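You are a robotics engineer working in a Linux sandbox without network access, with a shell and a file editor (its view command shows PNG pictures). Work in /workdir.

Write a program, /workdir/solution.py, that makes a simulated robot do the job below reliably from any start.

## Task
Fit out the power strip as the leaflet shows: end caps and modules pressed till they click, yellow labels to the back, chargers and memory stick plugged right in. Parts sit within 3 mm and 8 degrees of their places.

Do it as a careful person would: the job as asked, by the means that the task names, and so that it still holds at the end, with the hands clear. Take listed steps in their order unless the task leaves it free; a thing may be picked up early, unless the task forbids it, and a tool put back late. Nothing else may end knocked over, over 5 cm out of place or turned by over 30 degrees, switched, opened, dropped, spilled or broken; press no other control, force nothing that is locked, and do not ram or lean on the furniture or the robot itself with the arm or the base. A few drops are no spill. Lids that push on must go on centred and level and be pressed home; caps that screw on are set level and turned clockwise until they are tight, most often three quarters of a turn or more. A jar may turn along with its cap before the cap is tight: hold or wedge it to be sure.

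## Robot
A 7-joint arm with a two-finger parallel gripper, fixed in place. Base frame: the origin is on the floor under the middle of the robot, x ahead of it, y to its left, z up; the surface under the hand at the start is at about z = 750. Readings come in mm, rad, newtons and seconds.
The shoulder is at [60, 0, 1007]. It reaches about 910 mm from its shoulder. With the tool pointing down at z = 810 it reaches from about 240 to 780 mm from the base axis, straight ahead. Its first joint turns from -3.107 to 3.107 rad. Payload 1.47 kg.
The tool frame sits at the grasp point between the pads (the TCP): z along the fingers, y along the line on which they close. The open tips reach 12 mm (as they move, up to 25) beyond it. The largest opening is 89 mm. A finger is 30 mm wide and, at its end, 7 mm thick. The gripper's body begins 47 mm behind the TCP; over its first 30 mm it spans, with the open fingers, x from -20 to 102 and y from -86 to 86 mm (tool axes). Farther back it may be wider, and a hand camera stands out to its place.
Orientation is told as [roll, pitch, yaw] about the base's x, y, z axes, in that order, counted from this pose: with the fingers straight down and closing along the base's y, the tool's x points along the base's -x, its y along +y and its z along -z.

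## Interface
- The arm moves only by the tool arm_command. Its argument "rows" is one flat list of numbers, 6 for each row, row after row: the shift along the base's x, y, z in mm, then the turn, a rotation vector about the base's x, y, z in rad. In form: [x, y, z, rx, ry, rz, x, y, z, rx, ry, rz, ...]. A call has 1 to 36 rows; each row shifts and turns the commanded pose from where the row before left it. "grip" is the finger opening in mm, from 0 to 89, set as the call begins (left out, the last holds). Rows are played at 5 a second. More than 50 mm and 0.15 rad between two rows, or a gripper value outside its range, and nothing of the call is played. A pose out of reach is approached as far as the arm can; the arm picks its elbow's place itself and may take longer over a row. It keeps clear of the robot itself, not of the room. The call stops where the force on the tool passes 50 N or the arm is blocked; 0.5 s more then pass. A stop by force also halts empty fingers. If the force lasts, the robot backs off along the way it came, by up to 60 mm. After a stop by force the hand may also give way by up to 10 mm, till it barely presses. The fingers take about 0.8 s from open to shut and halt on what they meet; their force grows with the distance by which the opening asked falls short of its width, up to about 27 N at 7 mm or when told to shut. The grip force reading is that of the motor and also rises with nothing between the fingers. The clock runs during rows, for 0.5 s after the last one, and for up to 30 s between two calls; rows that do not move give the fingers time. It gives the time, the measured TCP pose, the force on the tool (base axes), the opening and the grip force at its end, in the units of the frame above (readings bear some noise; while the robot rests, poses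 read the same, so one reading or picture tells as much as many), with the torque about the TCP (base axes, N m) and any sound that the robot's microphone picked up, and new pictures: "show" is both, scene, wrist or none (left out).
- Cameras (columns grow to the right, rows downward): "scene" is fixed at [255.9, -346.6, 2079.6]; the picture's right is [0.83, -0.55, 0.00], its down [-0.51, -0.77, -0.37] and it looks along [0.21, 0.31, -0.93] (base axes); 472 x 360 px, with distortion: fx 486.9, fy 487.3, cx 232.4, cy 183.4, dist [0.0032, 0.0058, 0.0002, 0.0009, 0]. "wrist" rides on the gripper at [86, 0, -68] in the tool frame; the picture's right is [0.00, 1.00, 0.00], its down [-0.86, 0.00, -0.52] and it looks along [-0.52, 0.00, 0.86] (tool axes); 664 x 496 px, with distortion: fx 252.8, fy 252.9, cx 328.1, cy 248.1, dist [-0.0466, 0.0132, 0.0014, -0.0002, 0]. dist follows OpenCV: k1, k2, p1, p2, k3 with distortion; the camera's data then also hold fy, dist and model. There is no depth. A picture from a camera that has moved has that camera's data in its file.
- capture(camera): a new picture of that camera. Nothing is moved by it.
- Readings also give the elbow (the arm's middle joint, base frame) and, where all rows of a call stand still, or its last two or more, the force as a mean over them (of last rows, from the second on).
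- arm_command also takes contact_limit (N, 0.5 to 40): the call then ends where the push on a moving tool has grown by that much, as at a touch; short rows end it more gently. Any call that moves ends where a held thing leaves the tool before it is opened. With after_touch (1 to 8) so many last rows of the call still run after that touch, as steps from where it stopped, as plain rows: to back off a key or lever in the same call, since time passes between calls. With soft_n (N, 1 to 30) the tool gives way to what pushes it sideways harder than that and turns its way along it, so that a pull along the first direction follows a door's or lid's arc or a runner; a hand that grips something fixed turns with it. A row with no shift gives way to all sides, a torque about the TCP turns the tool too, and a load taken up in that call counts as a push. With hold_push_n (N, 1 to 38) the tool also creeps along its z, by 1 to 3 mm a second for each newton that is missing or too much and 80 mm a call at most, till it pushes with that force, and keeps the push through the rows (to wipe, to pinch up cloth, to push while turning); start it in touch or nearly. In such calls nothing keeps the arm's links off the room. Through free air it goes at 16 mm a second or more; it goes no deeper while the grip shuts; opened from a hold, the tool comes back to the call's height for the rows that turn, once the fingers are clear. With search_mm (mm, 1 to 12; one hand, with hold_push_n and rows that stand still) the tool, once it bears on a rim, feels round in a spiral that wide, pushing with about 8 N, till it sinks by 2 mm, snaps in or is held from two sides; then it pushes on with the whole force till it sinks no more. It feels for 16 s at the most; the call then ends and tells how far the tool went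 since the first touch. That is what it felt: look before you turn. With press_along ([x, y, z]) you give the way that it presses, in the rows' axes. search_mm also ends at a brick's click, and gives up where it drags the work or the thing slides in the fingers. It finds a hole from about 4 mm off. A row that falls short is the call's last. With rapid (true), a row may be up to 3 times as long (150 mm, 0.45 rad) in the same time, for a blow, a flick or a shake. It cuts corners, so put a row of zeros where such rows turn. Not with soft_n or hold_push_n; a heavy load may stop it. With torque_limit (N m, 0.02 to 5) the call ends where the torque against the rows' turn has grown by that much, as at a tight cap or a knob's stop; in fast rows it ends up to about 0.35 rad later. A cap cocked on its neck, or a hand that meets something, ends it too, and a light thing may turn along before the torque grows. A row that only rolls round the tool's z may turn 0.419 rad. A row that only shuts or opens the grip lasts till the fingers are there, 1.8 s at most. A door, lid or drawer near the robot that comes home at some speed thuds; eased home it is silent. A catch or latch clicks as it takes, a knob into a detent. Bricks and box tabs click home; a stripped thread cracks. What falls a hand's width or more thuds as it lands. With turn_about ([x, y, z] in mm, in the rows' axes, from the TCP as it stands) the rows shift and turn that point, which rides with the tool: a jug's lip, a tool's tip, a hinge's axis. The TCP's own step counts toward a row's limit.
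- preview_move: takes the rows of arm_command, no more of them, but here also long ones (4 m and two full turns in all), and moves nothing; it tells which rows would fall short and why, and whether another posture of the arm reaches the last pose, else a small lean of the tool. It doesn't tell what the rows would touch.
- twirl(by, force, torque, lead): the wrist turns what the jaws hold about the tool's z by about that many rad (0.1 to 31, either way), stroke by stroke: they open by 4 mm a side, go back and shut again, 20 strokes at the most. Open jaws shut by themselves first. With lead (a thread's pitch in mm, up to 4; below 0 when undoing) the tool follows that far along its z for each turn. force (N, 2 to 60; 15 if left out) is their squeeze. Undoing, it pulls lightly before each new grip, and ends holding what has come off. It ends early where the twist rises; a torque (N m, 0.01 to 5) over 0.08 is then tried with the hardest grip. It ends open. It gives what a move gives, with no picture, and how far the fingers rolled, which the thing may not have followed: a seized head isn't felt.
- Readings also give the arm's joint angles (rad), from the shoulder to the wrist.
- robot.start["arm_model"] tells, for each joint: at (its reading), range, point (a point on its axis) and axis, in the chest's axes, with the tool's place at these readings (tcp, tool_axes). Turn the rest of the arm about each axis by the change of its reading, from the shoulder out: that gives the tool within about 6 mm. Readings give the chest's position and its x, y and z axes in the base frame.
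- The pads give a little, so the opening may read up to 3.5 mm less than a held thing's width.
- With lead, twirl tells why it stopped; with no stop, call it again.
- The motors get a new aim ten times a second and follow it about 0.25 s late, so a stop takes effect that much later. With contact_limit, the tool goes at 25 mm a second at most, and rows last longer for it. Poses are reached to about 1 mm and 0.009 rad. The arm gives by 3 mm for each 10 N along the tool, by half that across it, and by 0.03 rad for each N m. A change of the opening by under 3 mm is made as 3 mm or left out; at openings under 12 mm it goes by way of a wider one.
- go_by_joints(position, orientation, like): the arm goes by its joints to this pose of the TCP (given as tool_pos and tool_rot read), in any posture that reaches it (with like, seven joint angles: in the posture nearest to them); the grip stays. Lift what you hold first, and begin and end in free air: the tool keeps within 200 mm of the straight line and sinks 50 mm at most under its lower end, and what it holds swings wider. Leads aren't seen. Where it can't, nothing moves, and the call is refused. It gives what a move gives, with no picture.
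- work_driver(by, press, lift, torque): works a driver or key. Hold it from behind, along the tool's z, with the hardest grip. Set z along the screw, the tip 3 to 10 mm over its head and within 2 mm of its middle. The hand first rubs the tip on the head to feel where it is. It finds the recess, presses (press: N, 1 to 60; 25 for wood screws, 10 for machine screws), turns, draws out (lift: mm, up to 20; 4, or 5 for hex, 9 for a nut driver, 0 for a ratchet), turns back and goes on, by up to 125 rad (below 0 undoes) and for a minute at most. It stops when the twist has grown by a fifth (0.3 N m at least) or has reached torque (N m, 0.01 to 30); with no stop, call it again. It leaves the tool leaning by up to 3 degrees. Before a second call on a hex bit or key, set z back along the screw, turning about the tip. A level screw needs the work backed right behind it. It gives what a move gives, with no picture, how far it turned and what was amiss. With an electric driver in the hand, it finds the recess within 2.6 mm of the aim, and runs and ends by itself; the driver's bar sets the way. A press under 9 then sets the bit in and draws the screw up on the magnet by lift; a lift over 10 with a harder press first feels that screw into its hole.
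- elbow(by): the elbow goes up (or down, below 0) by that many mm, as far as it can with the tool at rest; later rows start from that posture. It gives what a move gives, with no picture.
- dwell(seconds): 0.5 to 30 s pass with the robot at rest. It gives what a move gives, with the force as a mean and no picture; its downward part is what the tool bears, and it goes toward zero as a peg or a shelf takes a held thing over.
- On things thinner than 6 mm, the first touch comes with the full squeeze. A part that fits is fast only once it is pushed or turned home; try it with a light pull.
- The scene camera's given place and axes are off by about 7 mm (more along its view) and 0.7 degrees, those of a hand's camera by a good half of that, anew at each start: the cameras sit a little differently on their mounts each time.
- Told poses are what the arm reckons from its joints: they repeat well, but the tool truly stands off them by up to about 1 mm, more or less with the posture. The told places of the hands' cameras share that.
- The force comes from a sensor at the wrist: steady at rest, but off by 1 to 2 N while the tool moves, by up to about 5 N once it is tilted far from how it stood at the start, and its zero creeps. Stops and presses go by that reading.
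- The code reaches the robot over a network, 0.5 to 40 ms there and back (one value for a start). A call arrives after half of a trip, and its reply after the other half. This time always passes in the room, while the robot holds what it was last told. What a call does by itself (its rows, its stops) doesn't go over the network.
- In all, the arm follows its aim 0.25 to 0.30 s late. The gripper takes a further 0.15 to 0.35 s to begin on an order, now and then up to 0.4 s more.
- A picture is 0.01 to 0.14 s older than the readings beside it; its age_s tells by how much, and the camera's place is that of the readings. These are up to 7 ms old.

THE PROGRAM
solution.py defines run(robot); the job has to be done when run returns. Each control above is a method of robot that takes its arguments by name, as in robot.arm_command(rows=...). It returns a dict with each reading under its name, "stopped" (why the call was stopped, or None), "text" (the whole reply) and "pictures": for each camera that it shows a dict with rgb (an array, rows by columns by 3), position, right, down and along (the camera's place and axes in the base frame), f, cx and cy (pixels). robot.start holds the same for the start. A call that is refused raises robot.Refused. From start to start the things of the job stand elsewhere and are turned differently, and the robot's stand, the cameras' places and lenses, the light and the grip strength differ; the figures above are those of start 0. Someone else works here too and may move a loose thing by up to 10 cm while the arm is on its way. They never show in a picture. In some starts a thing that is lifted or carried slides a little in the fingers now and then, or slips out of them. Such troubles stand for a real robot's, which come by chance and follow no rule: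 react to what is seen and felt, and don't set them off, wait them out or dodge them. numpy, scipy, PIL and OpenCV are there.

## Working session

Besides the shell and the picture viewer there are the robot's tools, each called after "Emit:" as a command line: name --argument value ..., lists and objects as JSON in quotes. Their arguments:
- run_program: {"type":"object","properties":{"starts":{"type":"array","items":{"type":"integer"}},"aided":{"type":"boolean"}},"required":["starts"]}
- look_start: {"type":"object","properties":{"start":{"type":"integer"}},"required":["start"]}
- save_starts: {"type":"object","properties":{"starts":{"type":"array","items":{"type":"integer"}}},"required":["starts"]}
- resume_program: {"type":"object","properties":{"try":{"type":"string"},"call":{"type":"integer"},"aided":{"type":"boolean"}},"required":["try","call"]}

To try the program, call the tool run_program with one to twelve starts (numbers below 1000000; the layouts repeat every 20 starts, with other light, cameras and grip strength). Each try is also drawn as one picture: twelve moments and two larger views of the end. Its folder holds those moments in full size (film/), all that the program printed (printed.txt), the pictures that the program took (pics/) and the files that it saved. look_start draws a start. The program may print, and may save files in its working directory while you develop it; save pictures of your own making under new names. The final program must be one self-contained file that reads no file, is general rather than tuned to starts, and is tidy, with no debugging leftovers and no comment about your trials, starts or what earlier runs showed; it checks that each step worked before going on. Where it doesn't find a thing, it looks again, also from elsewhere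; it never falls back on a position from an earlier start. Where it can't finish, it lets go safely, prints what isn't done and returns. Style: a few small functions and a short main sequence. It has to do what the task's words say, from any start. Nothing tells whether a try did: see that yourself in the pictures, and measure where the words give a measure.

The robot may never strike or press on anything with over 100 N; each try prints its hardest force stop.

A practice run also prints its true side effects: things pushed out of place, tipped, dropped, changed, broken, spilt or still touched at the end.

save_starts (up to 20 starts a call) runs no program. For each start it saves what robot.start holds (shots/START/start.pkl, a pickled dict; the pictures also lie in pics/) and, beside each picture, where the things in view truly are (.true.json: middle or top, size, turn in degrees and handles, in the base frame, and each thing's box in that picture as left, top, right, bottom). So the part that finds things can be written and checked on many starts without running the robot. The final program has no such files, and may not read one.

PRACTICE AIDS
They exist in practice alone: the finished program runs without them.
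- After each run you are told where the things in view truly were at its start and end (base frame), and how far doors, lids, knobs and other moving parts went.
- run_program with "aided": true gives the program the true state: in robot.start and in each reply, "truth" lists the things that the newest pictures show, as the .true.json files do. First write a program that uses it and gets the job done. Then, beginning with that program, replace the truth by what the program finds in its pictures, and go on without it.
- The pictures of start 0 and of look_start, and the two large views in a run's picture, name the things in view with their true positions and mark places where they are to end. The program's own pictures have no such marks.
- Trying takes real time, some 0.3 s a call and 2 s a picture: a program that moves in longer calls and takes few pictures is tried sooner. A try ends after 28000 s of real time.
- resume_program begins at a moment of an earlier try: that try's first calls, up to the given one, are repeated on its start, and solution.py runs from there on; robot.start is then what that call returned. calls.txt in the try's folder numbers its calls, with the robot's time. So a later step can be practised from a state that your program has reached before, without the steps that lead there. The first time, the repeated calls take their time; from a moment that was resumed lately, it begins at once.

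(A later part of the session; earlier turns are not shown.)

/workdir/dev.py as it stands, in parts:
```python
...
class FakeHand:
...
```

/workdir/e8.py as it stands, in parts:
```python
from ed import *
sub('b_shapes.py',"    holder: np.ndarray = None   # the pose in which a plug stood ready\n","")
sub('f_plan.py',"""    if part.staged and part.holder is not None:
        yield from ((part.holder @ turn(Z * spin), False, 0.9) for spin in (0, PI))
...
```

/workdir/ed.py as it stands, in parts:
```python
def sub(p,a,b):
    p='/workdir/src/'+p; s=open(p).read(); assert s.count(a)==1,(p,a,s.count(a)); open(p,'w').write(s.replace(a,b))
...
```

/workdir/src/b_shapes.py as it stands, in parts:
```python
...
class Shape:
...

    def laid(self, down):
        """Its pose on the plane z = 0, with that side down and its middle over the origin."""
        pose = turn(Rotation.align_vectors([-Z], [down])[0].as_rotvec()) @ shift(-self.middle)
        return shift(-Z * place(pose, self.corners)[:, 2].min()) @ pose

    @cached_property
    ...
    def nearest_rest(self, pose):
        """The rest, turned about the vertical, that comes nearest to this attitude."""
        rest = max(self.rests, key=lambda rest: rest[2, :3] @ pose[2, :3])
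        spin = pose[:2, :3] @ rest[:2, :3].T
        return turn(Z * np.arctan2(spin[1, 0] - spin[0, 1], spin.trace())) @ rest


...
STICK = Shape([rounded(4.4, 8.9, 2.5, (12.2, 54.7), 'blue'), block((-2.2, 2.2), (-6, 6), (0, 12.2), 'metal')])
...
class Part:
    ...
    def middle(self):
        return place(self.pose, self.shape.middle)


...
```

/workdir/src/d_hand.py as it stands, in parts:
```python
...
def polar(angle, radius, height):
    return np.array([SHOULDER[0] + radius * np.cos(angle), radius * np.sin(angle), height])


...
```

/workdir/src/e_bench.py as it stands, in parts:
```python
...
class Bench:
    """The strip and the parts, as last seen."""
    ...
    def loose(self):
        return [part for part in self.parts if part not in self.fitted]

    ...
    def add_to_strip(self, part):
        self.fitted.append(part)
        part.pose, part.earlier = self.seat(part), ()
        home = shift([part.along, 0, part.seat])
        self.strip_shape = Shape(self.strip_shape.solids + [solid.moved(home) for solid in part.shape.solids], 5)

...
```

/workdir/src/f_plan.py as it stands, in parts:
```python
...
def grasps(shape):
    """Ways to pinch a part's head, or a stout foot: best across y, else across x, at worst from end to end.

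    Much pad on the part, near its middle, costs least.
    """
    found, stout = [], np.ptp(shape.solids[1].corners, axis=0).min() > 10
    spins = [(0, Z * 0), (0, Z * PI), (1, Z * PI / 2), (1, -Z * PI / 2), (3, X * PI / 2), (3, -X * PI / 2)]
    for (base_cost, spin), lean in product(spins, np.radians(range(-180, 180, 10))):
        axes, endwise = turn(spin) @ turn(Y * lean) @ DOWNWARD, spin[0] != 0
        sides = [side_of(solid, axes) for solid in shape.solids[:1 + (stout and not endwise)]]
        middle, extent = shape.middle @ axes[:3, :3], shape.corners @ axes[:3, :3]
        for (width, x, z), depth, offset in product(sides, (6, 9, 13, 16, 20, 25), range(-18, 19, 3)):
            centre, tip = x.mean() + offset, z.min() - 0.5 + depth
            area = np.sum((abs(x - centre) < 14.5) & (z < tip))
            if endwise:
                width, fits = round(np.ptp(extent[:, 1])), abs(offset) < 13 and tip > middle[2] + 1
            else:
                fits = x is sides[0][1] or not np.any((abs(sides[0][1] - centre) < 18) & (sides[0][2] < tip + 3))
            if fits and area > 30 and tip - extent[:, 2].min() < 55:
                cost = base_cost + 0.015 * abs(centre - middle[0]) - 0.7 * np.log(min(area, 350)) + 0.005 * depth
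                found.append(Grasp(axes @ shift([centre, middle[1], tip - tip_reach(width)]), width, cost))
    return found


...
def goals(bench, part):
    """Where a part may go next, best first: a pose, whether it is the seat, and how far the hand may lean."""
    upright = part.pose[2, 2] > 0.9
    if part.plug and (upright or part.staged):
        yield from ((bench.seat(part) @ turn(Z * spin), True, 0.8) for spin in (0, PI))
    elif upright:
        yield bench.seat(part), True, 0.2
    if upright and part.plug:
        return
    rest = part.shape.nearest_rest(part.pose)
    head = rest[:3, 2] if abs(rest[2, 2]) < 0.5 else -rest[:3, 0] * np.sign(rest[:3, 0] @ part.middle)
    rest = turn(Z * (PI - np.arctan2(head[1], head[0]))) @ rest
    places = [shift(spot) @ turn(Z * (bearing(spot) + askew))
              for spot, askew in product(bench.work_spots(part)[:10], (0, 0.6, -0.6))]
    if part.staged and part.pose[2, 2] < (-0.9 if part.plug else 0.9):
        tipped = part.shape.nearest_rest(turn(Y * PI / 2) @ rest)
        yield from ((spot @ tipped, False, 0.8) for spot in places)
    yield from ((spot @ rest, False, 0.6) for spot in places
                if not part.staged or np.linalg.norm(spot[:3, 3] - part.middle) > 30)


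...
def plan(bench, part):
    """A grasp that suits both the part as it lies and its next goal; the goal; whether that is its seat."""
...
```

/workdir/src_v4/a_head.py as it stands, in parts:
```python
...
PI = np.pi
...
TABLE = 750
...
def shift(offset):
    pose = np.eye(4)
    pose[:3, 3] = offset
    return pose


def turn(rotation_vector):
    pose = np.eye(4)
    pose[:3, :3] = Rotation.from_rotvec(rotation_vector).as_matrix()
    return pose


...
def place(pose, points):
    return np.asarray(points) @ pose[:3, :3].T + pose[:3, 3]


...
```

```bash
cd /workdir && cat src/g_steps.py src/z_dev.py build.py x_drop.py
```

```text
# ---------------------------------------------------------------- the steps

def lane(bench, start, goal):
    """Corners of a way along the strip's near side, if the straight way leads far over the strip."""
    line = np.linspace(start[:3, 3], goal[:3, 3], 50)
    if bench.on_strip(line).mean() * np.linalg.norm(line[-1] - line[0]) < 50:
        return []
    ends = place(inverse(bench.strip), [line[0], line[-1], SHOULDER])
    return [place(bench.strip, [np.clip(end[0], -210, 210), 95 * np.sign(ends[2, 1]), 0]) for end in ends[:2]]


def travel(bench, goal, part=None):
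    """Take the hand, and the part that it holds, to a pose, low over all that is on the way."""
    hand, points, corners = bench.hand, hand_points(round(bench.hand.opening)), []
    if part:
        points, corners = np.vstack([points, place(hand.held, part.shape.corners)]), lane(bench, hand.pose, goal)
    relief = bench.relief(TABLE + 48, 25, part)
    height = max(pose[2, 3] - relief.room(pose, points) for pose in waypoints(hand.pose, goal, corners)) + 10
    hand.rise(height)
    hand.move(shift(Z * max(0, height - goal[2, 3])) @ goal, corners)
    if height > goal[2, 3] + 2:
        hand.move(goal, contact_limit=8)


def look_over(bench, part, tool):
    """Look at a part from above a tool pose, with the fingers out of the way."""
    relief = bench.relief(TABLE + 48, 10)
    travel(bench, shift(Z * max(50, 10 - relief.room(tool, hand_points(WIDE_OPEN)))) @ tool)
    if bench.hand.opening < WIDE_OPEN - 3:
        bench.hand.grip(WIDE_OPEN)
    bench.look_for(part)


def pick(bench, part):
    """Take a part in a grasp that suits its next goal. Returns that goal, and whether it is the seat."""
    hand = bench.hand
    grasp, goal, is_seat = plan(bench, part)
    for _ in range(3):
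        expected = part.middle
        look_over(bench, part, part.pose @ grasp.tool)
        grasp, goal, is_seat = plan(bench, part)
        if np.linalg.norm(part.middle - expected) < 10:
            break
    tool = part.pose @ grasp.tool
    LOG('grasp', part.name, 'seat' if is_seat else goal[:3, 3], 'w', grasp.width, 'tcp', grasp.tool[:3, 3], 'z', grasp.tool[:3, 2], 'x', grasp.tool[:3, 0])
    if gap(hand.pose, tool)[1] > 0.3:
        travel(bench, shift(Z * 50) @ tool)
    along_pads = Z - tool[2, 1] * tool[:3, 1]
    hand.move(shift(along_pads * (hand.pose - tool)[2, 3] / along_pads[2]) @ tool, grip=float(grasp.width + SLACK))
    if hand.nudge((tool - hand.pose)[:3, 3], contact_limit=5):
        hand.nudge(2 * Z)
    if hand.pose[2, 3] > tool[2, 3] + 6:
        tips = [finger.corners[1::2] for finger in finger_blocks(hand.opening)[::3]]
        part.snags += ([Solid(place(hand.pose, tip)) for tip in tips],)
        raise Trouble('the fingers met something beside it')
    part.earlier = bench.views
    hand.grip(0)
    if not -3.5 < hand.opening - grasp.width < 2:
        raise Trouble('the fingers missed it')
    hand.held = shift((tool - hand.pose)[:3, 3] @ tool[:3, :3] * [1, 0, 1]) @ inverse(grasp.tool)
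    if is_seat:
        twin = inverse(goal) @ bench.seat(part)
        part.pose, hand.held = part.pose @ twin, hand.held @ twin
    hand.nudge(25 * Z, contact_limit=25)
    return goal, is_seat


def measure_grip(hand, part, swivels=(0,)):
    """See how the part sits in the fingers, as it may slide and swivel there. Returns the view."""
    view, found = hand.look(), []
    axes, pads = view.tool[:3, :3], place(view.tool, 18 * Z)
    leeway = np.kron(np.eye(2), axes) @ np.diag([1, 0.5, 3, 0.005, 0.02 if part.plug else 0.04, 0.005])
    for swivel, slide in product(swivels, (0, 3, 6, 9)):
        guess = nudged(view.tool @ hand.held, np.r_[-Z * slide, axes[:, 1] * swivel], pads)
        pose = fit(part.shape, guess, [view], leeway, (4, 3, 2, 2))
        found.append((likeness(part.shape, pose, view) - 0.01 * slide - 0.5 * abs(swivel), pose))
    score, pose = best(found)
    LOG('held', part.name, score, ERR(part, pose), 'moved', (inverse(view.tool) @ pose - hand.held)[:3, 3], np.degrees(rotation_of(inverse(view.tool) @ pose @ inverse(hand.held))))
    if score > 0.25:
        hand.held = inverse(view.tool) @ pose
    view.mask_hand(Solid(place(hand.held, part.shape.corners)))
    return view


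def bring(bench, part, pose):
    travel(bench, pose @ inverse(bench.hand.held), part)


def let_go(hand, part):
    part.pose, hand.held = hand.pose @ hand.held, None
    hand.grip(hand.opening + SLACK)
    hand.nudge(45 * Z)


def set_down(bench, part, pose):
    """Set the held part on the table or a tray, or a plug back into its holder."""
    hand, into_holder = bench.hand, part.plug and pose[2, 2] > 0.9
    bring(bench, part, shift(35 * Z) @ pose)
    measure_grip(hand, part)
    hand.move(shift(Z * (28 if into_holder else 8)) @ pose @ inverse(hand.held), contact_limit=8)
    if into_holder:
        hand.feel_in(9, 5)
    else:
        hand.nudge(-16 * Z, contact_limit=3)
        hand.ease()
    let_go(hand, part)


def line_up(bench, part, swivels):
    """Hold the part a little over its mouth, by sight."""
    hand = bench.hand
    for _ in range(3):
        bring(bench, part, bench.seat(part, 68))
        bench.track_strip(measure_grip(hand, part, swivels))
        if np.linalg.norm((hand.pose @ hand.held - bench.seat(part))[:2, 3]) < 8:
            break
    for height in (66, part.mouth + 9):
        hand.move(bench.seat(part, height) @ inverse(hand.held), contact_limit=8)


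def held_height(bench):
    return (bench.hand.pose @ bench.hand.held - bench.strip)[2, 3]


def room_below(bench, part):
    """How far the hand can sink before the fingers meet the strip."""
    return bench.relief(TABLE, 1, part).room(bench.hand.pose, hand_points(round(bench.hand.opening)))


def insert(bench, part):
    """Lead the held part into its place, press it as far as the fingers can follow, and let go."""
    hand = bench.hand
    for attempt in range(4):
        line_up(bench, part, (0, 0.12, -0.12) if attempt else (0,))
        clicks = hand.clicks
        hand.nudge(-Z * min(room_below(bench, part), part.mouth + 8 - part.seat), contact_limit=5)
        if held_height(bench) > part.mouth - 5:
            hand.feel_in(14, 3 + attempt)
            found = hand.pose @ hand.held - bench.seat(part)
            hand.move(shift(found[:3, 3]) @ bench.seat(part) @ inverse(hand.held))
        if hand.clicks == clicks and held_height(bench) < part.mouth - 2 and room_below(bench, part) > 2:
            hand.push(min(room_below(bench, part) + 2, held_height(bench) - part.seat + 6))
        part.pressed = hand.clicks > clicks
        LOG('inserted', part.name, part.pressed, 'over seat', held_height(bench) - part.seat, 'room', room_below(bench, part))
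        if part.pressed or held_height(bench) < part.mouth - 8:
            return let_go(hand, part)
        hand.nudge(15 * Z)
    raise Trouble("it won't go in")


def press_home(bench, part):
    """Press on the part with the fingertips, to either side of its middle."""
    hand, corners = bench.hand, part.shape.solids[0].corners
    opening, top = max(0, np.ptp(corners[:, 0]) - 17), corners[:, 2].max()
    tool = min((bench.seat(part) @ shift(Z * (top + tip_reach(opening))) @ turn(Z * spin) @ DOWNWARD
                for spin in (PI / 2, -PI / 2)), key=wrist_twist)
    above = (part.pose - bench.seat(part))[2, 3] + 8
    travel(bench, shift(Z * (above + 20)) @ tool)
    hand.grip(opening)
    hand.move(shift(Z * above) @ tool, contact_limit=8)
    clicks = hand.clicks
    hand.push(above + 5)
    part.pressed = hand.clicks > clicks or abs((hand.pose - tool)[2, 3]) < 2.5
    LOG('pressed', part.name, hand.clicks > clicks, 'over seat', (hand.pose - tool)[2, 3])
    part.pose = shift(Z * (hand.pose - tool)[2, 3]) @ bench.seat(part)
    hand.nudge(45 * Z)


def check_place(bench, part):
    """Look at a part that was just put into the strip."""
    bench.hand.grip(WIDE_OPEN)
    view, shape = bench.hand.look(), bench.in_sight(part, part.pose)
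    guesses = [part.pose, bench.seat(part), bench.seat(part, part.seat + 4)]
    score, part.pose = best(sighting(shape, guess, view, SEATED) for guess in guesses)
    LOG('check', part.name, score, (inverse(bench.seat(part)) @ part.pose)[:3, 3], ERR(part, part.pose))
    if score < 0.3 or not bench.in_mouth(part, part.pose):
        raise Trouble('it is not seen in its place')


def advance(bench, part):
    """Do the next thing for a part."""
    if part.pose is None:
        raise Trouble("it can't be found")
    if bench.in_mouth(part, part.pose):
        press_home(bench, part)
        return check_place(bench, part)
    part.pressed = False
    bench.hand.unwind()
    goal, is_seat = pick(bench, part)
    if is_seat:
        insert(bench, part)
        return check_place(bench, part)
    set_down(bench, part, goal)
    part.staged = True


def release(hand):
    """Lower what is still held till it rests on something, and open the fingers."""
    if hand.held is not None:
        hand.held = None
        hand.nudge(Z * (TABLE - hand.pose[2, 3]), contact_limit=3)
    if 5 < hand.opening < WIDE_OPEN - 3:
        hand.grip(hand.opening + 6)


def free_hand(bench, part):
    """After trouble, put back what is still held."""
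    hand = bench.hand
    hand.ease()
    if hand.held is not None:
        with suppress(Trouble):
            hand.unwind()
            return set_down(bench, part, part.pose)
    release(hand)


def fit_part(bench, part):
    """Work on a part till it is home. After any trouble, look everything over again."""
    lost = any(other.pose is None for other in bench.loose)
    for _ in range(20):
        try:
            if lost:
                free_hand(bench, part)
                bench.survey()
                lost = False
            advance(bench, part)
            if part.pressed and bench.in_mouth(part, part.pose):
                return bench.add_to_strip(part)
        except Trouble as trouble:
            print(f'{part.name}: {trouble}; looking again')
            LOG('TROUBLE', trouble)
            lost = True
    raise Trouble(f'the {part.name} is not home after many tries')


def run(robot):
    bench = Bench(Hand(robot))
    try:
        for part in bench.parts:
            fit_part(bench, part)
        print('The strip is fitted out.')
    except (Trouble, robot.Refused) as trouble:
        print(f'Stopped: {trouble}. Not done:', ', '.join(part.name for part in bench.loose))
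    with suppress(Trouble, robot.Refused):
        release(bench.hand)
        bench.hand.rise(1000)
import pickle, time
np.set_printoptions(suppress=True, precision=2, linewidth=170)
LIMIT=[1500,8]; LINES=[]; SHOTS=[]; ROBOT=[None]
class Spy:
    def __init__(s, robot): s.r=robot; s.start=robot.start; s.Refused=robot.Refused; s.n=0; s.last=robot.start; s.truth={}; s.tag=''
    def __getattr__(s, name):
        def call(**kw):
            if s.last.get('time_s',0)>LIMIT[0] or sum('TROUBLE' in l for l in LINES)>LIMIT[1]: raise RuntimeError('dev limit')
            s.n+=1; r=getattr(s.r,name)(**kw)
            if name=='capture':
                SHOTS.append(dict(n=s.n,last={k:v for k,v in s.last.items() if k not in('pictures','truth')},truth=r.get('truth'),pic={k:v for k,v in r['pictures']['wrist'].items() if k!='rgb'}))
                s.truth=r.get('truth') or []
            elif 'tool_pos' in r:
                s.last=r
                extra=[l for l in r['text'].split('\n') if l.split(':')[0] not in ('time_s','tool_pos','tool_rot','wrist_force','moment','opening','grip_force','joint angles','elbow','chest position','chest axes') and not l.startswith(('joints allow','mean'))]
                LINES.append(f"   #{s.n} t{r['time_s']:.0f} p{r['tool_pos']} r{r['tool_rot']} F{r['wrist_force']} op {r['opening']} { {k:v for k,v in kw.items() if k!='rows'} or ''} {[e[:150].replace('the force on the tool changed by as much as was asked','TOUCH').split('; the commanded')[0] for e in extra] or ''}")
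            return r
        return call
def LOG(*a):
    LINES.append(f'@{ROBOT[0].n} '+' '.join(str(round(float(x),2)) if isinstance(x,(float,np.floating)) else str(x) for x in a))
def ERR(part,pose):
    name='end cap' if 'cap' in part.name else part.name
    ts=[t for t in ROBOT[0].truth if t['name']==name]
    c=place(pose,part.shape.middle); y=np.degrees(np.arctan2(-pose[0,1],pose[1,1])); tl=np.degrees(np.arccos(np.clip(pose[2,2],-1,1)))
    if not ts: return f'at {c.round(1)} yaw {y:.0f} tilt {tl:.0f}'
    t=min(ts,key=lambda t:np.linalg.norm(c-t['centre']))
    return f"at {c.round(1)} yaw {y:.0f} tilt {tl:.0f} ERR {(c-t['centre']).round(1)} dyaw {(y-t['yaw']+180)%360-180:.1f} ttilt {t['tilt']}"
def main_dev(robot,f):
    spy=ROBOT[0]=Spy(robot)
    try: f(spy)
    except Exception:
        import traceback; print(traceback.format_exc()[-(60 if 'dev limit' in traceback.format_exc()[-30:] else 900):])
    finally:
        open('log.txt','w').write('\n'.join(LINES)); pickle.dump(SHOTS,open('shots.pkl','wb'))
_run=globals().get('run')
def run(robot): main_dev(robot,_run)
import glob,sys
final=len(sys.argv)>1 and sys.argv[1]=='final'
fs=sorted(glob.glob('/workdir/src/[a-y]_*.py'))
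s=''.join(open(f).read() for f in fs)
if final: s=''.join(l for l in s.splitlines(True) if not l.strip().startswith('LOG('))
else: s+='\n\n'+open('/workdir/src/z_dev.py').read()+''.join('\n'+open(f).read() for f in sys.argv[1:])
open('/workdir/solution.py','w').write(s.rstrip()+'\n'); compile(s,'s','exec'); print(s.count('\n'),'lines')
# dev: let parts fall on purpose, to see how they come to lie and whether the program gets them back
LIMIT[:]=[globals().get('TLIM',1500),99]
DROP=dict(armed=False,rng=None,extra=[],modes=(.3,.5,.2),views=False,p=.7)
_line_up=line_up; _relief=Bench.relief
def tr(part):
    name='end cap' if 'cap' in part.name else part.name
    ts=[t for t in ROBOT[0].truth if t['name']==name]
    return min(ts,key=lambda t:np.linalg.norm(np.array(t['centre'])[:2]-DROP['at'][:2])) if ts else None
def line_up(bench,part,swivels):
    if not DROP['armed']: return _line_up(bench,part,swivels)
    DROP['armed']-=1; rng=DROP['rng']; hand=bench.hand; mode=rng.choice(['hover','approach','tray'],p=DROP['modes'])
    near=np.sign(place(inverse(bench.strip),SHOULDER)[1]); step=np.zeros(3)
    if mode=='hover': bring(bench,part,bench.seat(part,68))
    elif mode=='approach':
        off=np.array([rng.uniform(-25,25),near*rng.uniform(25,110),0]); bring(bench,part,bench.seat(part,68)@shift(off)); step=-bench.strip[:3,:3]@off*min(1,60/np.linalg.norm(off))
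    else:
        hand.nudge(35*Z); step=unit((bench.seat(part)-hand.pose)[:3,3]*[1,1,0])*rng.uniform(0,110)
    op=hand.opening; hand.held=None
    hand.play([np.r_[step/3,0,0,0]]*3+[np.zeros(6)]*2,grip=float(op+6))
    DROP['at']=hand.pose[:3,3]; hand.rise(950); hand.grip(89); back=hand.pose
    c=DROP['at']*[1,1,0]+[0,0,780]
    for k,(yw,pt) in enumerate(((1,.1),(.6,.25),(1.4,.25))[:3 if DROP['views'] else 1]):
        try: hand.look_from(camera_at(c+place(turn(Z*yw*PI),[-60,0,250 if k==0 else 190]),yw*PI,pt))
        except Trouble: continue
        t=tr(part)
        if t and k==0: c=np.array(t['centre'],float)
    t=tr(part); DROP['t']=t; hand.move(back)
    LOG('DROPPED',part.name,mode,'|',t and (place(inverse(bench.strip),t['centre'])-[part.along,0,0]).round(0),'tilt',t and t['tilt'],'dyaw',t and round((t['yaw']-np.degrees(rotation_of(bench.strip)[2])+180)%360-180))
    raise Trouble('it slipped out of the fingers')
def relief2(self,floor,margin,without=None):
    things=[(self.strip_shape,self.strip)]+[(p.shape,p.pose) for p in self.loose if p.pose is not None and p is not without]
    return Relief([s.moved(T) for sh,T in things for s in sh.solids]+DROP['extra'],floor,margin)
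Bench.relief=relief2
def drop_all(bench,seed):
    rng=DROP['rng']=np.random.default_rng(seed); skip=set(); first_drop=DROP.get('first',rng.choice([0,2,5,7,9,9]))
    for i,part in enumerate(list(bench.loose)):
        if skip and not part.plug: break
        DROP['armed']=int(i>=first_drop and rng.random()<DROP['p'])+int(part.plug and rng.random()<.7); n=0; lost=False
        for _ in range(24):
            try:
                if lost: free_hand(bench,part); bench.survey(); lost=False
                advance(bench,part)
                if part.pressed and bench.in_mouth(part,part.pose): bench.add_to_strip(part); LOG('HOME',part.name); break
            except Trouble as e:
                LOG('TROUBLE',part.name,e); lost=True; n+=1
                if n>=6: break
        if part not in bench.fitted:
            LOG('GAVE UP',part.name); skip.add(part.along); t=DROP.get('t')
            try: free_hand(bench,part)
            except Trouble: pass
            bench.parts.remove(part)
            if t: c=np.array(t['centre']); DROP['extra'].append(Solid(c+np.array(list(product((-30,30),(-30,30),(-25,28))))))
def _collect(robot):
    bench=Bench(Hand(robot)); free_hand(bench,None); bench.survey()
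    drop_all(bench,int(abs(robot.start['pictures']['wrist']['rgb'].sum())))
_run=_collect
```

```bash
cd /workdir && cat t_stick.py; echo ------; cat t_178.py; echo ------; cat dev.py; echo -----; cat mkres.py; echo ----; cat lg.sh; echo ----; cat ed.py; ls runs | tail -30
```

```text
from dev import *
import dev
dev.LOG=lambda *a:None
n=int(sys.argv[1]); edge=int(sys.argv[2])
b=Bench(FakeHand(np.zeros(6))); b.strip=shift([620,60,750])@turn(-Z*PI/2)
for p in b.parts[:n]: b.add_to_strip(p)
b.work_spots=lambda part:[polar(a,460,TABLE) for a in (-.5,.5)]
p=b.loose[0]; rest=p.shape.nearest_rest(turn(Y*PI/2)@turn(Z*PI/2*edge))
for y in (-56,-64,-74,-88,56,64,74):
    s=''
    for x in (-40,-15,10):
        for yw in range(0,360,45):
            p.pose=b.strip@shift([p.along+x,y,0])@turn(Z*np.radians(yw))@rest
            if overlap(p.shape,p.pose,b.strip_shape,b.strip)>0: s+='   '; continue
            P=list(picks(b,p))
            s+=f'{min(P,key=first)[1].width:3d}' if P else '  -'
        s+=' |'
    print(f'{y:4d}',s,flush=True)
------
from dev import *
import dev
dev.LOG=lambda *a:None
b=Bench(FakeHand(np.zeros(6))); b.strip=shift([520,60,750])@turn(-Z*PI/2)
for p in b.parts[:10]: b.add_to_strip(p)
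b.work_spots=lambda part:[polar(.5,380,TABLE)]
for k in (0,1):
  p=b.loose[0]; p.holder=shift([550.5,-218.4-144*k,757+7*k])@turn(Z*np.radians(-94.3))
  a=bearing(np.array([393,182,0])); rest=turn(Z*a)@turn(-Y*PI/2)@turn(Z*PI/2)
  for dz in (0,-3.7):
    for r in (377,420):
      p.pose=shift(polar(a,r,759.9+dz-k))@rest@shift(-p.shape.middle); p.staged=True
      P=list(picks(b,p)); table=b.relief(TABLE+1,4,p)
      print(dz,r,len(P),sorted({(round(np.degrees(np.arccos(-(p.pose@g.tool)[2,2]))),g.width) for c,g in P}))
      print(sorted({(round(np.degrees(np.arccos(-g.tool[2,2]))),round(np.degrees(np.arccos(-(p.pose@g.tool)[2,2]))),g.width) for c,g in P if -g.tool[2,2]>.3}))
  b.add_to_strip(p)
------
import numpy as np, pickle, glob, os, cv2, sys, time
np.set_printoptions(suppress=True,precision=2,linewidth=170,legacy="1.25")
src=''.join(open(f).read() for f in sorted(glob.glob('/workdir/src/[a-y]_*.py')))
exec(compile(src,'src','exec'))
STARTS=[20,21,22,24,25,28,29,31,32,35,36,38]
def raw(run,n): return pickle.load(open(f'{run}/{n}.pkl','rb'))
def mkview(run,n,mount):
    d=raw(run,n); v=View(d['pictures']['wrist'],d['last'],mount); v.truth=d.get('truth'); v.name=n; return v
def tpose(t):
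    """pose from truth; lying ones assume roll about local y"""
    H=t['size'][2]; T=shift(t['centre'])@turn(Z*np.radians(t['yaw']))
    if t['tilt']>45: T=T@turn(Y*np.radians(t['tilt']))
    return T@shift([0,0,-H/2])
def yaw(T): return np.degrees(np.arctan2(-T[0,1],T[1,1]))
def crop(v,shape,T,size=300,pad=14,masked=False):
    uv=v.project(place(T,shape.corners)); c=(uv.min(0)+uv.max(0))/2; r=(uv.max(0)-uv.min(0)).max()/2+pad; s=size/2/r
    M=np.array([[s,0,size/2-s*c[0]],[0,s,size/2-s*c[1]]])
    im=cv2.warpAffine((np.clip(v.image*.8,0,1)**.6*255).astype(np.uint8)[:,:,::-1].copy(),M,(size,size),flags=cv2.INTER_CUBIC)
    m=edge_matches(shape,T,v,2)
    if m:
        for a in v.project(place(T,m[0])): cv2.circle(im,tuple((a*s+M[:,2]).round().astype(int).tolist()),1,(0,0,255),-1)
    return im
def sheet(ims,out,cols=5):
    ims=list(ims)
    while len(ims)%cols: ims.append(ims[0]*0)
    cv2.imwrite(out,np.vstack([np.hstack(ims[i:i+cols]) for i in range(0,len(ims),cols)]))
def diag(v,shape,T,size=600,pad=14,masked=True,aspect=1):
    uv=v.project(place(T,shape.corners)); c=(uv.min(0)+uv.max(0))/2; r=(uv.max(0)-uv.min(0)).max()/2+pad; s=size/2/r
    M=np.array([[s,0,size/2-s*c[0]],[0,s,size/2*aspect-s*c[1]]])
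    im=cv2.warpAffine((np.clip(v.image*.8,0,1)**.6*255).astype(np.uint8)[:,:,::-1].copy(),M,(size,int(size*aspect)),flags=cv2.INTER_CUBIC)
    P=lambda a:tuple((a*s+M[:,2]).round().astype(int).tolist())
    m=edge_matches(shape,T,v,2)
    if m:
        u=v.project(place(T,m[0])); g=ramp(m[3],.01,.04)*ramp(np.linalg.norm(u-m[2],axis=1),1.5,.6)
        for a,q in zip(u,g): cv2.circle(im,P(a),1,(0,255,0) if q>.5 else (0,0,255),-1)
    u=v.project(place(T,shape.spots)); seen=shape.unhidden(shape.spots,place(inverse(T),v.camera()[:3,3])); f=shape.colours.choose(tints(v.image[v.pixel(u)][None],shape.palette))[0]
    for a,q in zip(u[seen],f[seen]):
        if q<.5: cv2.drawMarker(im,P(a),(255,128,0),cv2.MARKER_TILTED_CROSS,5)
    return im
def shots(run,mount=None,only=None):
    mount=np.zeros(6) if mount is None else mount; out=[]
    D=pickle.load(open(f'{run}/shots.pkl','rb')); F=sorted(glob.glob(f'{run}/pics/*_wrist.png'),key=lambda f:int(os.path.basename(f).split('_')[0]))[-len(D):]
    for d,f in zip(D,F):
        if only is not None and d['n'] not in only: continue
        p=dict(d['pic']); p['rgb']=cv2.imread(f)[:,:,::-1]
        v=View(p,d['last'],mount); v.truth=d['truth']; v.n=d['n']; out.append(v)
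    return out
def LOG(*a): print(*a)
def plain(v,s=1): return cv2.resize((np.clip(v.image*.8,0,1)**.6*255).astype(np.uint8)[::-1,::-1,::-1],None,fx=s,fy=s,interpolation=cv2.INTER_AREA if s<1 else cv2.INTER_CUBIC)
def ERR(part,pose): return ''
class FakeHand:
    def __init__(s,m): s.mount=m
-----
"""python mkres.py RUN FITTED [extra code file] : dev build that resumes with FITTED parts in the strip"""
import sys,re,subprocess,numpy as np
run,k=sys.argv[1],int(sys.argv[2])
L=open(f'runs/{run}/log.txt').read().split('\n')
cal=[l for l in L if 'calibrated' in l][0]; g=re.findall(r'\[([^\]]*)\]',cal)
pos=list(map(float,g[0].split())); m=list(np.array(g[1].split(),float)/[1,1,1,57.3,57.3,57.3])
ck=[l for l in L if ' check ' in l and 'module' in l]; yw=float(re.search(r'yaw (\S+) tilt',ck[0])[1])
open('/tmp/x_res.py','w').write(f'''
def _resumed(robot):
    bench = Bench(Hand(robot)); bench.hand.mount[:] = {[float(x) for x in m]}
    bench.strip = shift({pos}) @ turn(Z*np.radians({yw}))
    for part in bench.parts[:{k}]: bench.add_to_strip(part)
    LIMIT[0] += robot.start['time_s']
    SCRIPT(bench)
def SCRIPT(bench):
    bench.hand.rise(950); bench.survey()
    for part in bench.loose: fit_part(bench, part)
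_run = _resumed
''')
subprocess.run(['python','build.py','/tmp/x_res.py',*sys.argv[3:]])
cl=[re.match(r'@(\d+) (.*?) [\d.]+ ',l) for l in L if ' check ' in l]
print([(int(c[1]),c[2][6:]) for c in cl])
----
#!/bin/bash
# lg.sh RUN FROM TO [all] : log lines between calls
awk -v a=$2 -v b=$3 -v all=$4 '{m=$1; gsub(/[@#]/,"",m); if(m+0>=a && m+0<=b && (all!="" || $1 ~ /^@/)) print}' runs/$1/log.txt | sed 's/ module//; s/  */ /g; s/stopped in row//; s/contact_limit/cl/' | cut -c1-${W:-170}
----
def sub(p,a,b):
    p='/workdir/src/'+p; s=open(p).read(); assert s.count(a)==1,(p,a,s.count(a)); open(p,'w').write(s.replace(a,b))
def between(p,a,b,new):
    """replace from the start of a up to the start of b"""
    p='/workdir/src/'+p; s=open(p).read(); assert s.count(a)==1,(p,a,s.count(a)); i=s.index(a); j=s.index(b,i+1) if b else len(s); open(p,'w').write(s[:i]+new+s[j:])
021_start149
021_start150
021_start151
021_start154
021_start156
022_start160
022_start161
022_start164
022_start168
022_start171
022_start172
022_start173
022_start175
022_start176
022_start177
022_start178
022_start179
023_start178
024_start178
025_start178
026_start180
026_start181
026_start182
026_start184
026_start185
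026_start188
026_start191
026_start192
026_start195
026_start196
```

```bash
cd /workdir && W=190 ./lg.sh 026_start180 630 720; echo; W=190 ./lg.sh 026_start185 520 600; echo; W=190 ./lg.sh 026_start181 605 660
```

```text
@639 DROPPED memory stick hover | [ 4. 138. 9.] tilt 90 dyaw -23
@639 TROUBLE memory stick it slipped out of the fingers
@658 strip 0.82 [585.55 1.09 749.51]
@658 found memory stick 0.71 at [715.4 -11.8 757.8] yaw 168 tilt 90 ERR [-12.6 2.2 -1.2] dyaw -88.4 ttilt 90
@661 close memory stick 0.92 at [727.4 -14.2 758.3] yaw -142 tilt 90 ERR [-0.6 -0.2 -0.7] dyaw -38.2 ttilt 90
@663 close memory stick 0.95 at [727.2 -14.1 758.2] yaw -160 tilt 90 ERR [-0.8 -0.1 -0.8] dyaw -55.7 ttilt 90
@663 grasp memory stick [ 463.34 -339.73 758.9 ] w 9 tcp [-0. 21.5 27.2] z [ 0. -1. -0.] x [-0. 0. -1.]
@671 held memory stick 0.9 at [ 442. -322.7 793.6] yaw -86 tilt 90 ERR [-0. 0.3 -0.4] dyaw 43.8 ttilt 90 moved [-0.04 0.2 0.05] [ 0. -0. 0.03]
@680 close memory stick 0.95 at [ 443.3 -322. 758. ] yaw 73 tilt 90 ERR [-0.7 0. -1. ] dyaw -156.8 ttilt 90
@680 grasp memory stick [ 427.41 -378.3 758.9 ] w 9 tcp [-0. 21.5 27.2] z [ 0. -1. -0.] x [-0. 0. -1.]
@688 held memory stick 0.88 at [ 408.2 -358.5 792. ] yaw 32 tilt 91 ERR [-0.8 0.5 -2. ] dyaw 168.1 ttilt 90 moved [-0.33 0.08 1.28] [-0.01 0.3 0.02]
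@697 close memory stick 0.95 at [ 408.1 -358.1 756.9] yaw 158 tilt 90 ERR [-0.9 0.9 -2.1] dyaw -66.4 ttilt 90
@697 grasp memory stick [ 463.34 -339.73 758.9 ] w 9 tcp [-0. 21.5 27.2] z [ 0. -1. -0.] x [-0. 0. -1.]
@705 held memory stick 0.83 at [ 442.1 -322.6 794.5] yaw 96 tilt 90 ERR [-0.9 0.4 -2.5] dyaw -134.0 ttilt 91 moved [-0.03 0.07 -0.15] [-0. 0.1 0.01]
@714 close memory stick 0.96 at [ 443.2 -322.7 757. ] yaw -4 tilt 90 ERR [-0.8 0.3 -2. ] dyaw 126.0 ttilt 90
@714 grasp memory stick [ 427.41 -378.3 758.9 ] w 9 tcp [-0. 21.5 27.2] z [ 0. -1. -0.] x [-0. 0. -1.]

@526 DROPPED memory stick approach | [-3. 11. 63.] tilt 90 dyaw 14
@526 TROUBLE memory stick it slipped out of the fingers
@545 strip 0.79 [569.08 110.94 749.77]
@545 found memory stick 0.62 at [599.3 82.3 797.1] yaw -60 tilt 1 ERR [ 19.3 2.3 -15.9] dyaw 17.2 ttilt 90
@547 not at its place memory stick 0.28 at [599.3 82.3 797.1] yaw -60 tilt 1 ERR [ 19.3 2.3 -15.9] dyaw 17.2 ttilt 90
@547 TROUBLE memory stick it is not where it was
@566 strip 0.75 [568.92 110.98 749.68]
@566 found memory stick 0.51 at [598.9 85. 819. ] yaw -86 tilt 1 ERR [18.9 5. 6. ] dyaw -9.2 ttilt 90
@568 not at its place memory stick 0.19 at [598.9 85. 819. ] yaw -86 tilt 1 ERR [18.9 5. 6. ] dyaw -9.2 ttilt 90
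@568 close memory stick 0.45 at [597.8 84. 831.1] yaw 99 tilt 179 ERR [17.8 4. 18.1] dyaw 175.8 ttilt 90
@570 not at its place memory stick 0.22 at [597.8 84. 831.1] yaw 99 tilt 179 ERR [17.8 4. 18.1] dyaw 175.8 ttilt 90
@570 close memory stick 0.57 at [614.3 148.9 779.4] yaw 179 tilt 180 ERR [ 34.3 68.9 -33.6] dyaw -103.5 ttilt 90
@573 not at its place memory stick 0.09 at [614.3 148.9 779.4] yaw 179 tilt 180 ERR [ 34.3 68.9 -33.6] dyaw -103.5 ttilt 90
@573 TROUBLE memory stick it is not where it was
@592 strip 0.8 [569.27 110.64 749.59]
@592 found memory stick 0.81 at [579.4 80.3 811.6] yaw 50 tilt 91 ERR [-0.6 0.3 -1.4] dyaw 126.7 ttilt 90
@595 not at its place memory stick 0.67 at [579.4 80.3 811.6] yaw 50 tilt 91 ERR [-0.6 0.3 -1.4] dyaw 126.7 ttilt 90
@595 close memory stick 0.67 at [580.7 80.4 813.1] yaw 51 tilt 91 ERR [0.7 0.4 0.1] dyaw 127.8 ttilt 90
@595 grasp memory stick [463.34 339.73 758.9 ] w 55 tcp [ 0.1 -15.24 27.35] z [0. 1. 0.] x [1. 0. 0.]

@611 DROPPED memory stick approach | [-15. -74. 4.] tilt 90 dyaw 179
@611 TROUBLE memory stick it slipped out of the fingers
@630 strip 0.84 [620.67 60.49 749.94]
@630 found memory stick 0.94 at [545.4 41.9 753. ] yaw -91 tilt 89 ERR [-0.6 -0.1 -1. ] dyaw 180.0 ttilt 90
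@630 TROUBLE memory stick there is no way to take hold of it
@649 strip 0.84 [620.32 60.26 750.08]
@649 found memory stick 0.94 at [545.7 41.8 753.9] yaw -91 tilt 89 ERR [-0.3 -0.2 -0.1] dyaw -180.0 ttilt 90
@649 TROUBLE memory stick there is no way to take hold of it
```

```bash
cd /workdir && export OMP_NUM_THREADS=1 OPENBLAS_NUM_THREADS=1 && cp -r src src_v5 && python - <<'EOF'
from ed import *
sub('b_shapes.py','''    def laid(self, down):
        """Its pose on the plane z = 0, with that side down and its middle over the origin."""
        pose = turn(Rotation.align_vectors([-Z], [down])[0].as_rotvec()) @ shift(-self.middle)
        return shift(-Z * place(pose, self.corners)[:, 2].min()) @ pose
''','''    def grounded(self, pose):
        """This attitude on the plane z = 0, with its middle over the origin."""
        return shift(-np.r_[place(pose, self.middle)[:2], place(pose, self.corners)[:, 2].min()]) @ pose

    def laid(self, down):
        return self.grounded(turn(Rotation.align_vectors([-Z], [down])[0].as_rotvec()))
''')
sub('f_plan.py','''    if part.staged and part.pose[2, 2] < (-0.9 if part.plug else 0.9):
''','''    if part.shape is STICK and abs(rest[2, 1]) > 0.7:
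        rolled = [part.shape.grounded(turn(X * roll) @ rest) for roll in (0.85, -0.85)]
        yield from ((spot @ pose, False, 0.6) for spot, pose in product(places[:6], rolled))
    if part.staged and part.pose[2, 2] < (-0.9 if part.plug else 0.9):
''')
sub('f_plan.py','(6, 9, 13, 16, 20, 25)','(6, 7.5, 9, 11, 13, 16, 20, 25)')
EOF
cat > t_roll.py <<'EOF'
from dev import *
import dev
dev.LOG=lambda *a:None
b=Bench(FakeHand(np.zeros(6))); b.strip=shift([585,0,750])@turn(-Z*PI/2)
for p in b.parts[:11]: b.add_to_strip(p)
b.work_spots=lambda part:[polar(a,r,TABLE) for a in (-.7,.7) for r in (500,460)]
p=b.loose[0]; rest=p.shape.nearest_rest(turn(Y*PI/2)@turn(Z*PI/2))
def show(tag):
    t=time.time()
    try: g,goal,seat=plan(b,p)
    except Trouble as e: print(tag,e); return
    a,c=p.pose@g.tool,goal@g.tool
    print(tag,'seat' if seat else goal[2,:3],'w',g.width,'tcp',g.tool[:3,3],'lean',np.degrees(np.arccos([-a[2,2],-c[2,2]])).round(),'side',a[2,1].round(2),c[2,1].round(2),round(time.time()-t,1))
    return goal
for yw in (0,45,90,180):
    p.pose=shift([727,-14,750])@turn(Z*np.radians(yw))@rest; p.staged=False
    goal=show(yw)
    if goal is not None:
        p.pose=goal; p.staged=True; show('  then')
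        p.pose=shift([*goal[:2,3],750])@p.shape.nearest_rest(goal); show('  flat')
for yw in (0,180):
    p.pose=shift(polar(.7,500,750))@turn(Z*(.7+np.radians(yw)))@rest; p.staged=True; show('staged')
EOF
python t_roll.py; python t_stick.py 11 0
```

```text
0 [-0.75  0.66  0.  ] w 55 tcp [-8.75 19.98 27.35] lean [40.  9.] side 0.0 0.0 0.8
  then [-1.  0.  0.] w 55 tcp [-20.74   6.1   27.35] lean [41. nan] side 0.0 0.0 1.0
  flat seat w 18 tcp [-22.38   0.    60.14] lean [60. 30.] side 0.0 0.0 0.7
45 [ 0.75  0.66 -0.  ] w 55 tcp [ 8.95 19.98 27.35] lean [40.  9.] side 0.0 0.0 0.5
  then [1. 0. 0.] w 55 tcp [20.94  6.1  27.35] lean [41. nan] side 0.0 -0.0 1.0
  flat seat w 18 tcp [22.58 -0.   60.14] lean [60. 30.] side -0.0 0.0 0.7
90 [0.75 0.66 0.  ] w 55 tcp [ 8.95 19.98 27.35] lean [40.  9.] side 0.0 0.0 0.6
  then [1. 0. 0.] w 55 tcp [20.94  6.1  27.35] lean [41. nan] side 0.0 -0.0 1.0
  flat seat w 18 tcp [22.58 -0.   60.14] lean [60. 30.] side -0.0 0.0 0.7
180 [-0.75  0.66  0.  ] w 55 tcp [-8.75 19.98 27.35] lean [40.  9.] side 0.0 0.0 0.5
  then [-1.  0.  0.] w 55 tcp [-20.74   6.1   27.35] lean [41. nan] side 0.0 0.0 1.0
  flat seat w 18 tcp [-22.38   0.    60.14] lean [60. 30.] side 0.0 0.0 0.7
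staged [-0.75  0.66  0.  ] w 55 tcp [-8.18 18.8  27.35] lean [50.  1.] side 0.0 0.0 0.7
staged [-0.75  0.66 -0.  ] w 55 tcp [-8.18 18.8  27.35] lean [50.  1.] side 0.0 0.0 0.8
 -56   -           -          |  -           -          |  -           -          |
 -64   -           -          |  -           -          |  -           -          |
 -74   - 18 18 18  - 18 18 18 |  - 18 18 18  - 18 18 18 |  - 18 18 18  - 18 18 18 |
 -88  55 18 18 18 55 18 18 18 | 18 18 18 18 18 18 18 18 | 18 18 18 18 18 18 18 18 |
  56  55          55          | 55          55          | 55          55          |
  64  55          55          | 55          55          | 55          55          |
  74  55 18 18 18 55 18 18 18 | 55 18 18 18 55 18 18 18 | 55 18 18 18 55 18 18 18 |/workdir/t_roll.py:13: RuntimeWarning: invalid value encountered in arccos
  print(tag,'seat' if seat else goal[2,:3],'w',g.width,'tcp',g.tool[:3,3],'lean',np.degrees(np.arccos([-a[2,2],-c[2,2]])).round(),'side',a[2,1].round(2),c[2,1].round(2),round(time.time()-t,1))
```

```bash
cd /workdir && export OMP_NUM_THREADS=1 OPENBLAS_NUM_THREADS=1 && python - <<'EOF'
from ed import *
sub('f_plan.py','''        for (width, x, z), depth, offset in product(sides, (6, 7.5, 9, 11, 13, 16, 20, 25), range(-18, 19, 3)):
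            centre, tip = x.mean() + offset, z.min() - 0.5 + depth
''','''        depths = (1.5, 2.5, 5, 9) if endwise else (6, 9, 13, 16, 20, 25)
        for (width, x, z), depth, offset in product(sides, depths, range(-18, 19, 3)):
            centre, tip = x.mean() + offset, depth + (middle[2] if endwise else z.min() - 0.5)
''')
sub('f_plan.py','''abs(offset) < 13 and tip > middle[2] + 1''','''abs(offset) < 13''')
EOF
python t_roll.py 2>/dev/null; python t_stick.py 11 0;  python t_stick.py 11 1; W=200 ./lg.sh 026_start180 405 520; echo;  W=200 ./lg.sh 026_start184 740 850
```

```text
0 [-0.75  0.66  0.  ] w 55 tcp [-8.05 19.14 27.35] lean [40.  9.] side 0.0 0.0 0.6
  then [-1.  0.  0.] w 55 tcp [-20.84   6.1   27.35] lean [41. nan] side 0.0 0.0 0.7
  flat seat w 18 tcp [-24.48   0.    53.16] lean [50. 40.] side 0.0 0.0 0.5
45 [ 0.75  0.66 -0.  ] w 55 tcp [ 8.17 19.05 27.35] lean [40.  9.] side 0.0 0.0 0.4
  then [1. 0. 0.] w 55 tcp [20.84  6.1  27.35] lean [41. nan] side 0.0 -0.0 0.7
  flat seat w 18 tcp [24.68 -0.   53.16] lean [50. 40.] side -0.0 0.0 0.5
90 [0.75 0.66 0.  ] w 55 tcp [ 8.17 19.05 27.35] lean [40.  9.] side 0.0 0.0 0.4
  then [1. 0. 0.] w 55 tcp [20.84  6.1  27.35] lean [41. nan] side 0.0 -0.0 0.7
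  flat seat w 18 tcp [24.68 -0.   53.16] lean [50. 40.] side -0.0 0.0 0.5
180 [-0.75  0.66  0.  ] w 55 tcp [-8.05 19.14 27.35] lean [40.  9.] side 0.0 0.0 0.3
  then [-1.  0.  0.] w 55 tcp [-20.84   6.1   27.35] lean [41. nan] side 0.0 0.0 0.7
  flat seat w 18 tcp [-24.48   0.    53.16] lean [50. 40.] side 0.0 0.0 0.5
staged [-0.75  0.66  0.  ] w 55 tcp [-8.05 19.14 27.35] lean [40.  9.] side 0.0 0.0 0.5
staged [-0.75  0.66 -0.  ] w 55 tcp [-8.05 19.14 27.35] lean [40.  9.] side 0.0 0.0 0.5
 -56  55          55          | 55          55          | 55          55          |
 -64  55          55          | 55          55          | 55          55          |
 -74  55 18 18 18 55 18 18 18 | 55 18 18 18 55 18 18 18 | 55 18 18 18 55 18 18 18 |
 -88  55 18 18 18 55 18 18 18 | 18 18 18 18 18 18 18 18 | 18 18 18 18 18 18 18 18 |
  56  55          55          | 55          55          | 55          55          |
  64  55          55          | 55          55          | 55          55          |
  74  55 18 18 18 55 18 18 18 | 55 18 18 18 55 18 18 18 | 55 18 18 18 55 18 18 18 |
 -56  55          55          |  9           9          |  9           9          |
 -64  55          55  9     9 |  9           9  9     9 |  9           9  9     9 |
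 -74  55  9  9  9 55  9  9  9 |  9  9  9  9  9  9  9  9 |  9  9  9  9  9  9  9  9 |
 -88   9  9  9  9 55  9  9  9 |  9  9  9  9  9  9  9  9 |  9  9  9  9  9  9  9  9 |
  56  55          55          |  9           9          |  9           9          |
  64  55  9     9 55          |  9  9     9  9          |  9  9     9  9          |
  74  55  9  9  9 55  9  9  9 |  9  9  9  9  9  9  9  9 |  9  9  9  9  9  9  9  9 |
@409 DROPPED white charger tray | [343. 45. 33.] tilt 129 dyaw -10
@409 TROUBLE white charger it slipped out of the fingers
@428 strip 0.86 [586.04 2.24 749.92]
@428 found black charger 0.97 at [ 652.9 -226.7 788.9] yaw -90 tilt 1 ERR [-0.1 -1.7 -2.1] dyaw -0.0 ttilt 0
@428 found memory stick 0.71 at [ 652.8 -367.7 789.8] yaw -88 tilt 0 ERR [-0.2 -0.7 -1.2] dyaw 1.6 ttilt 0
@428 found white charger 0.56 at [ 631.5 -101.1 840.9] yaw 100 tilt 132 ERR [-46.5 182.9 57.9] dyaw -169.2 ttilt 129
@430 not at its place white charger 0.33 at [ 631.5 -101.1 840.9] yaw 100 tilt 132 ERR [-46.5 182.9 57.9] dyaw -169.2 ttilt 129
@430 close white charger 0.55 at [631. -99.6 822.4] yaw 96 tilt 90 ERR [-47. 184.4 39.4] dyaw -172.5 ttilt 129
@432 not at its place white charger 0.24 at [631. -99.6 822.4] yaw 96 tilt 90 ERR [-47. 184.4 39.4] dyaw -172.5 ttilt 129
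@432 TROUBLE white charger it is not where it was
@451 strip 0.89 [585.88 1.75 749.57]
@451 found black charger 1.02 at [ 653. -226.4 790. ] yaw -90 tilt 2 ERR [-0. -1.4 -1. ] dyaw -0.4 ttilt 0
@451 found memory stick 0.75 at [ 652.4 -368.2 789.2] yaw -88 tilt 0 ERR [-0.6 -1.2 -1.8] dyaw 1.9 ttilt 0
@451 TROUBLE white charger it can't be found
@470 strip 0.87 [585.53 1.35 749.68]
@470 found black charger 1.03 at [ 652.9 -226.2 790.7] yaw -91 tilt 2 ERR [-0.1 -1.2 -0.3] dyaw -0.6 ttilt 0
@470 found memory stick 0.81 at [ 652.2 -367.6 790.7] yaw -89 tilt 0 ERR [-0.8 -0.6 -0.3] dyaw 0.8 ttilt 0
@470 found white charger 0.49 at [ 679.2 -295.4 765.6] yaw 108 tilt 101 ERR [ 1.2 -11.4 -17.4] dyaw -160.6 ttilt 129
@473 not at its place white charger 0.12 at [ 679.2 -295.4 765.6] yaw 108 tilt 101 ERR [ 1.2 -11.4 -17.4] dyaw -160.6 ttilt 129
@473 TROUBLE white charger it is not where it was
@492 strip 0.84 [585.85 1.38 749.56]
@492 found black charger 1.05 at [ 653.2 -226.9 790.7] yaw -90 tilt 2 ERR [ 0.2 -1.9 -0.3] dyaw 0.0 ttilt 0
@492 found memory stick 0.82 at [ 652.5 -367.8 790.9] yaw -87 tilt 0 ERR [-0.5 -0.8 -0.1] dyaw 3.2 ttilt 0
@492 found white charger 0.56 at [ 684.5 -284.5 787.2] yaw 26 tilt 92 ERR [ 6.5 -0.5 4.2] dyaw 117.3 ttilt 129
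@494 not at its place white charger 0.27 at [ 684.5 -284.5 787.2] yaw 26 tilt 92 ERR [ 6.5 -0.5 4.2] dyaw 117.3 ttilt 129
@494 TROUBLE white charger it is not where it was
@513 strip 0.86 [585.64 2.24 749.48]
@513 found black charger 0.96 at [ 653.3 -226.7 789.7] yaw -90 tilt 2 ERR [ 0.3 -1.7 -1.3] dyaw 0.1 ttilt 0
@513 found memory stick 0.74 at [ 652.5 -367.6 789.8] yaw -88 tilt 1 ERR [-0.5 -0.6 -1.2] dyaw 2.0 ttilt 0
@513 found white charger 0.57 at [628.2 -84.6 822.7] yaw -81 tilt 45 ERR [-49.8 199.4 39.7] dyaw 9.9 ttilt 129
@515 not at its place white charger 0.14 at [628.2 -84.6 822.7] yaw -81 tilt 45 ERR [-49.8 199.4 39.7] dyaw 9.9 ttilt 129
@515 close white charger 0.49 at [ 632.8 -160.7 769.7] yaw -163 tilt 90 ERR [-45.2 123.3 -13.3] dyaw -71.9 ttilt 129
@517 not at its place white charger 0.37 at [ 632.8 -160.7 769.7] yaw -163 tilt 90 ERR [-45.2 123.3 -13.3] dyaw -71.9 ttilt 129
@517 close white charger 0.52 at [ 592.4 -169.3 769.4] yaw -172 tilt 90 ERR [-85.6 114.7 -13.6] dyaw -80.7 ttilt 129

@743 DROPPED memory stick tray | [367. -48. 8.] tilt 90 dyaw 150
@743 TROUBLE memory stick it slipped out of the fingers
@762 strip 0.78 [545.5 -52.1 750.08]
@762 found memory stick 0.9 at [ 606.6 -451.1 757.9] yaw -29 tilt 89 ERR [-1.4 -0.1 -0.1] dyaw -105.4 ttilt 90
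@764 close memory stick 0.93 at [ 607.5 -451. 757.9] yaw -30 tilt 89 ERR [-0.5 -0. -0.1] dyaw -106.1 ttilt 90
@764 grasp memory stick [ 387.81 -413.09 754.4 ] w 55 tcp [-20.74 0.1 27.35] z [ 1. -0. -0.] x [-0. -1. -0.]
@767 TROUBLE memory stick the fingers met something beside it
@787 strip 0.84 [545.05 -51.26 750.03]
@787 found memory stick 0.86 at [ 606.7 -450.8 759.1] yaw -29 tilt 89 ERR [-1.3 0.2 1.1] dyaw 8.8 ttilt 90
@789 close memory stick 0.91 at [ 607.1 -451.5 758.4] yaw -30 tilt 89 ERR [-0.9 -0.5 0.4] dyaw 7.7 ttilt 90
@789 grasp memory stick [ 387.81 -413.09 754.4 ] w 55 tcp [-20.74 0.1 27.35] z [ 1. -0. -0.] x [-0. -1. -0.]
@792 TROUBLE memory stick the fingers met something beside it
@812 strip 0.87 [545.59 -51.35 749.9 ]
@812 found memory stick 0.91 at [ 606.9 -451.3 757.1] yaw -29 tilt 88 ERR [-1.1 -0.3 -0.9] dyaw 8.6 ttilt 90
@814 close memory stick 0.97 at [ 607.4 -451.2 757.8] yaw -30 tilt 88 ERR [-0.6 -0.2 -0.2] dyaw 7.5 ttilt 90
@814 grasp memory stick [ 387.81 -413.09 754.4 ] w 55 tcp [-20.74 0.1 27.35] z [ 1. -0. -0.] x [-0. -1. -0.]
@817 TROUBLE memory stick the fingers met something beside it
```

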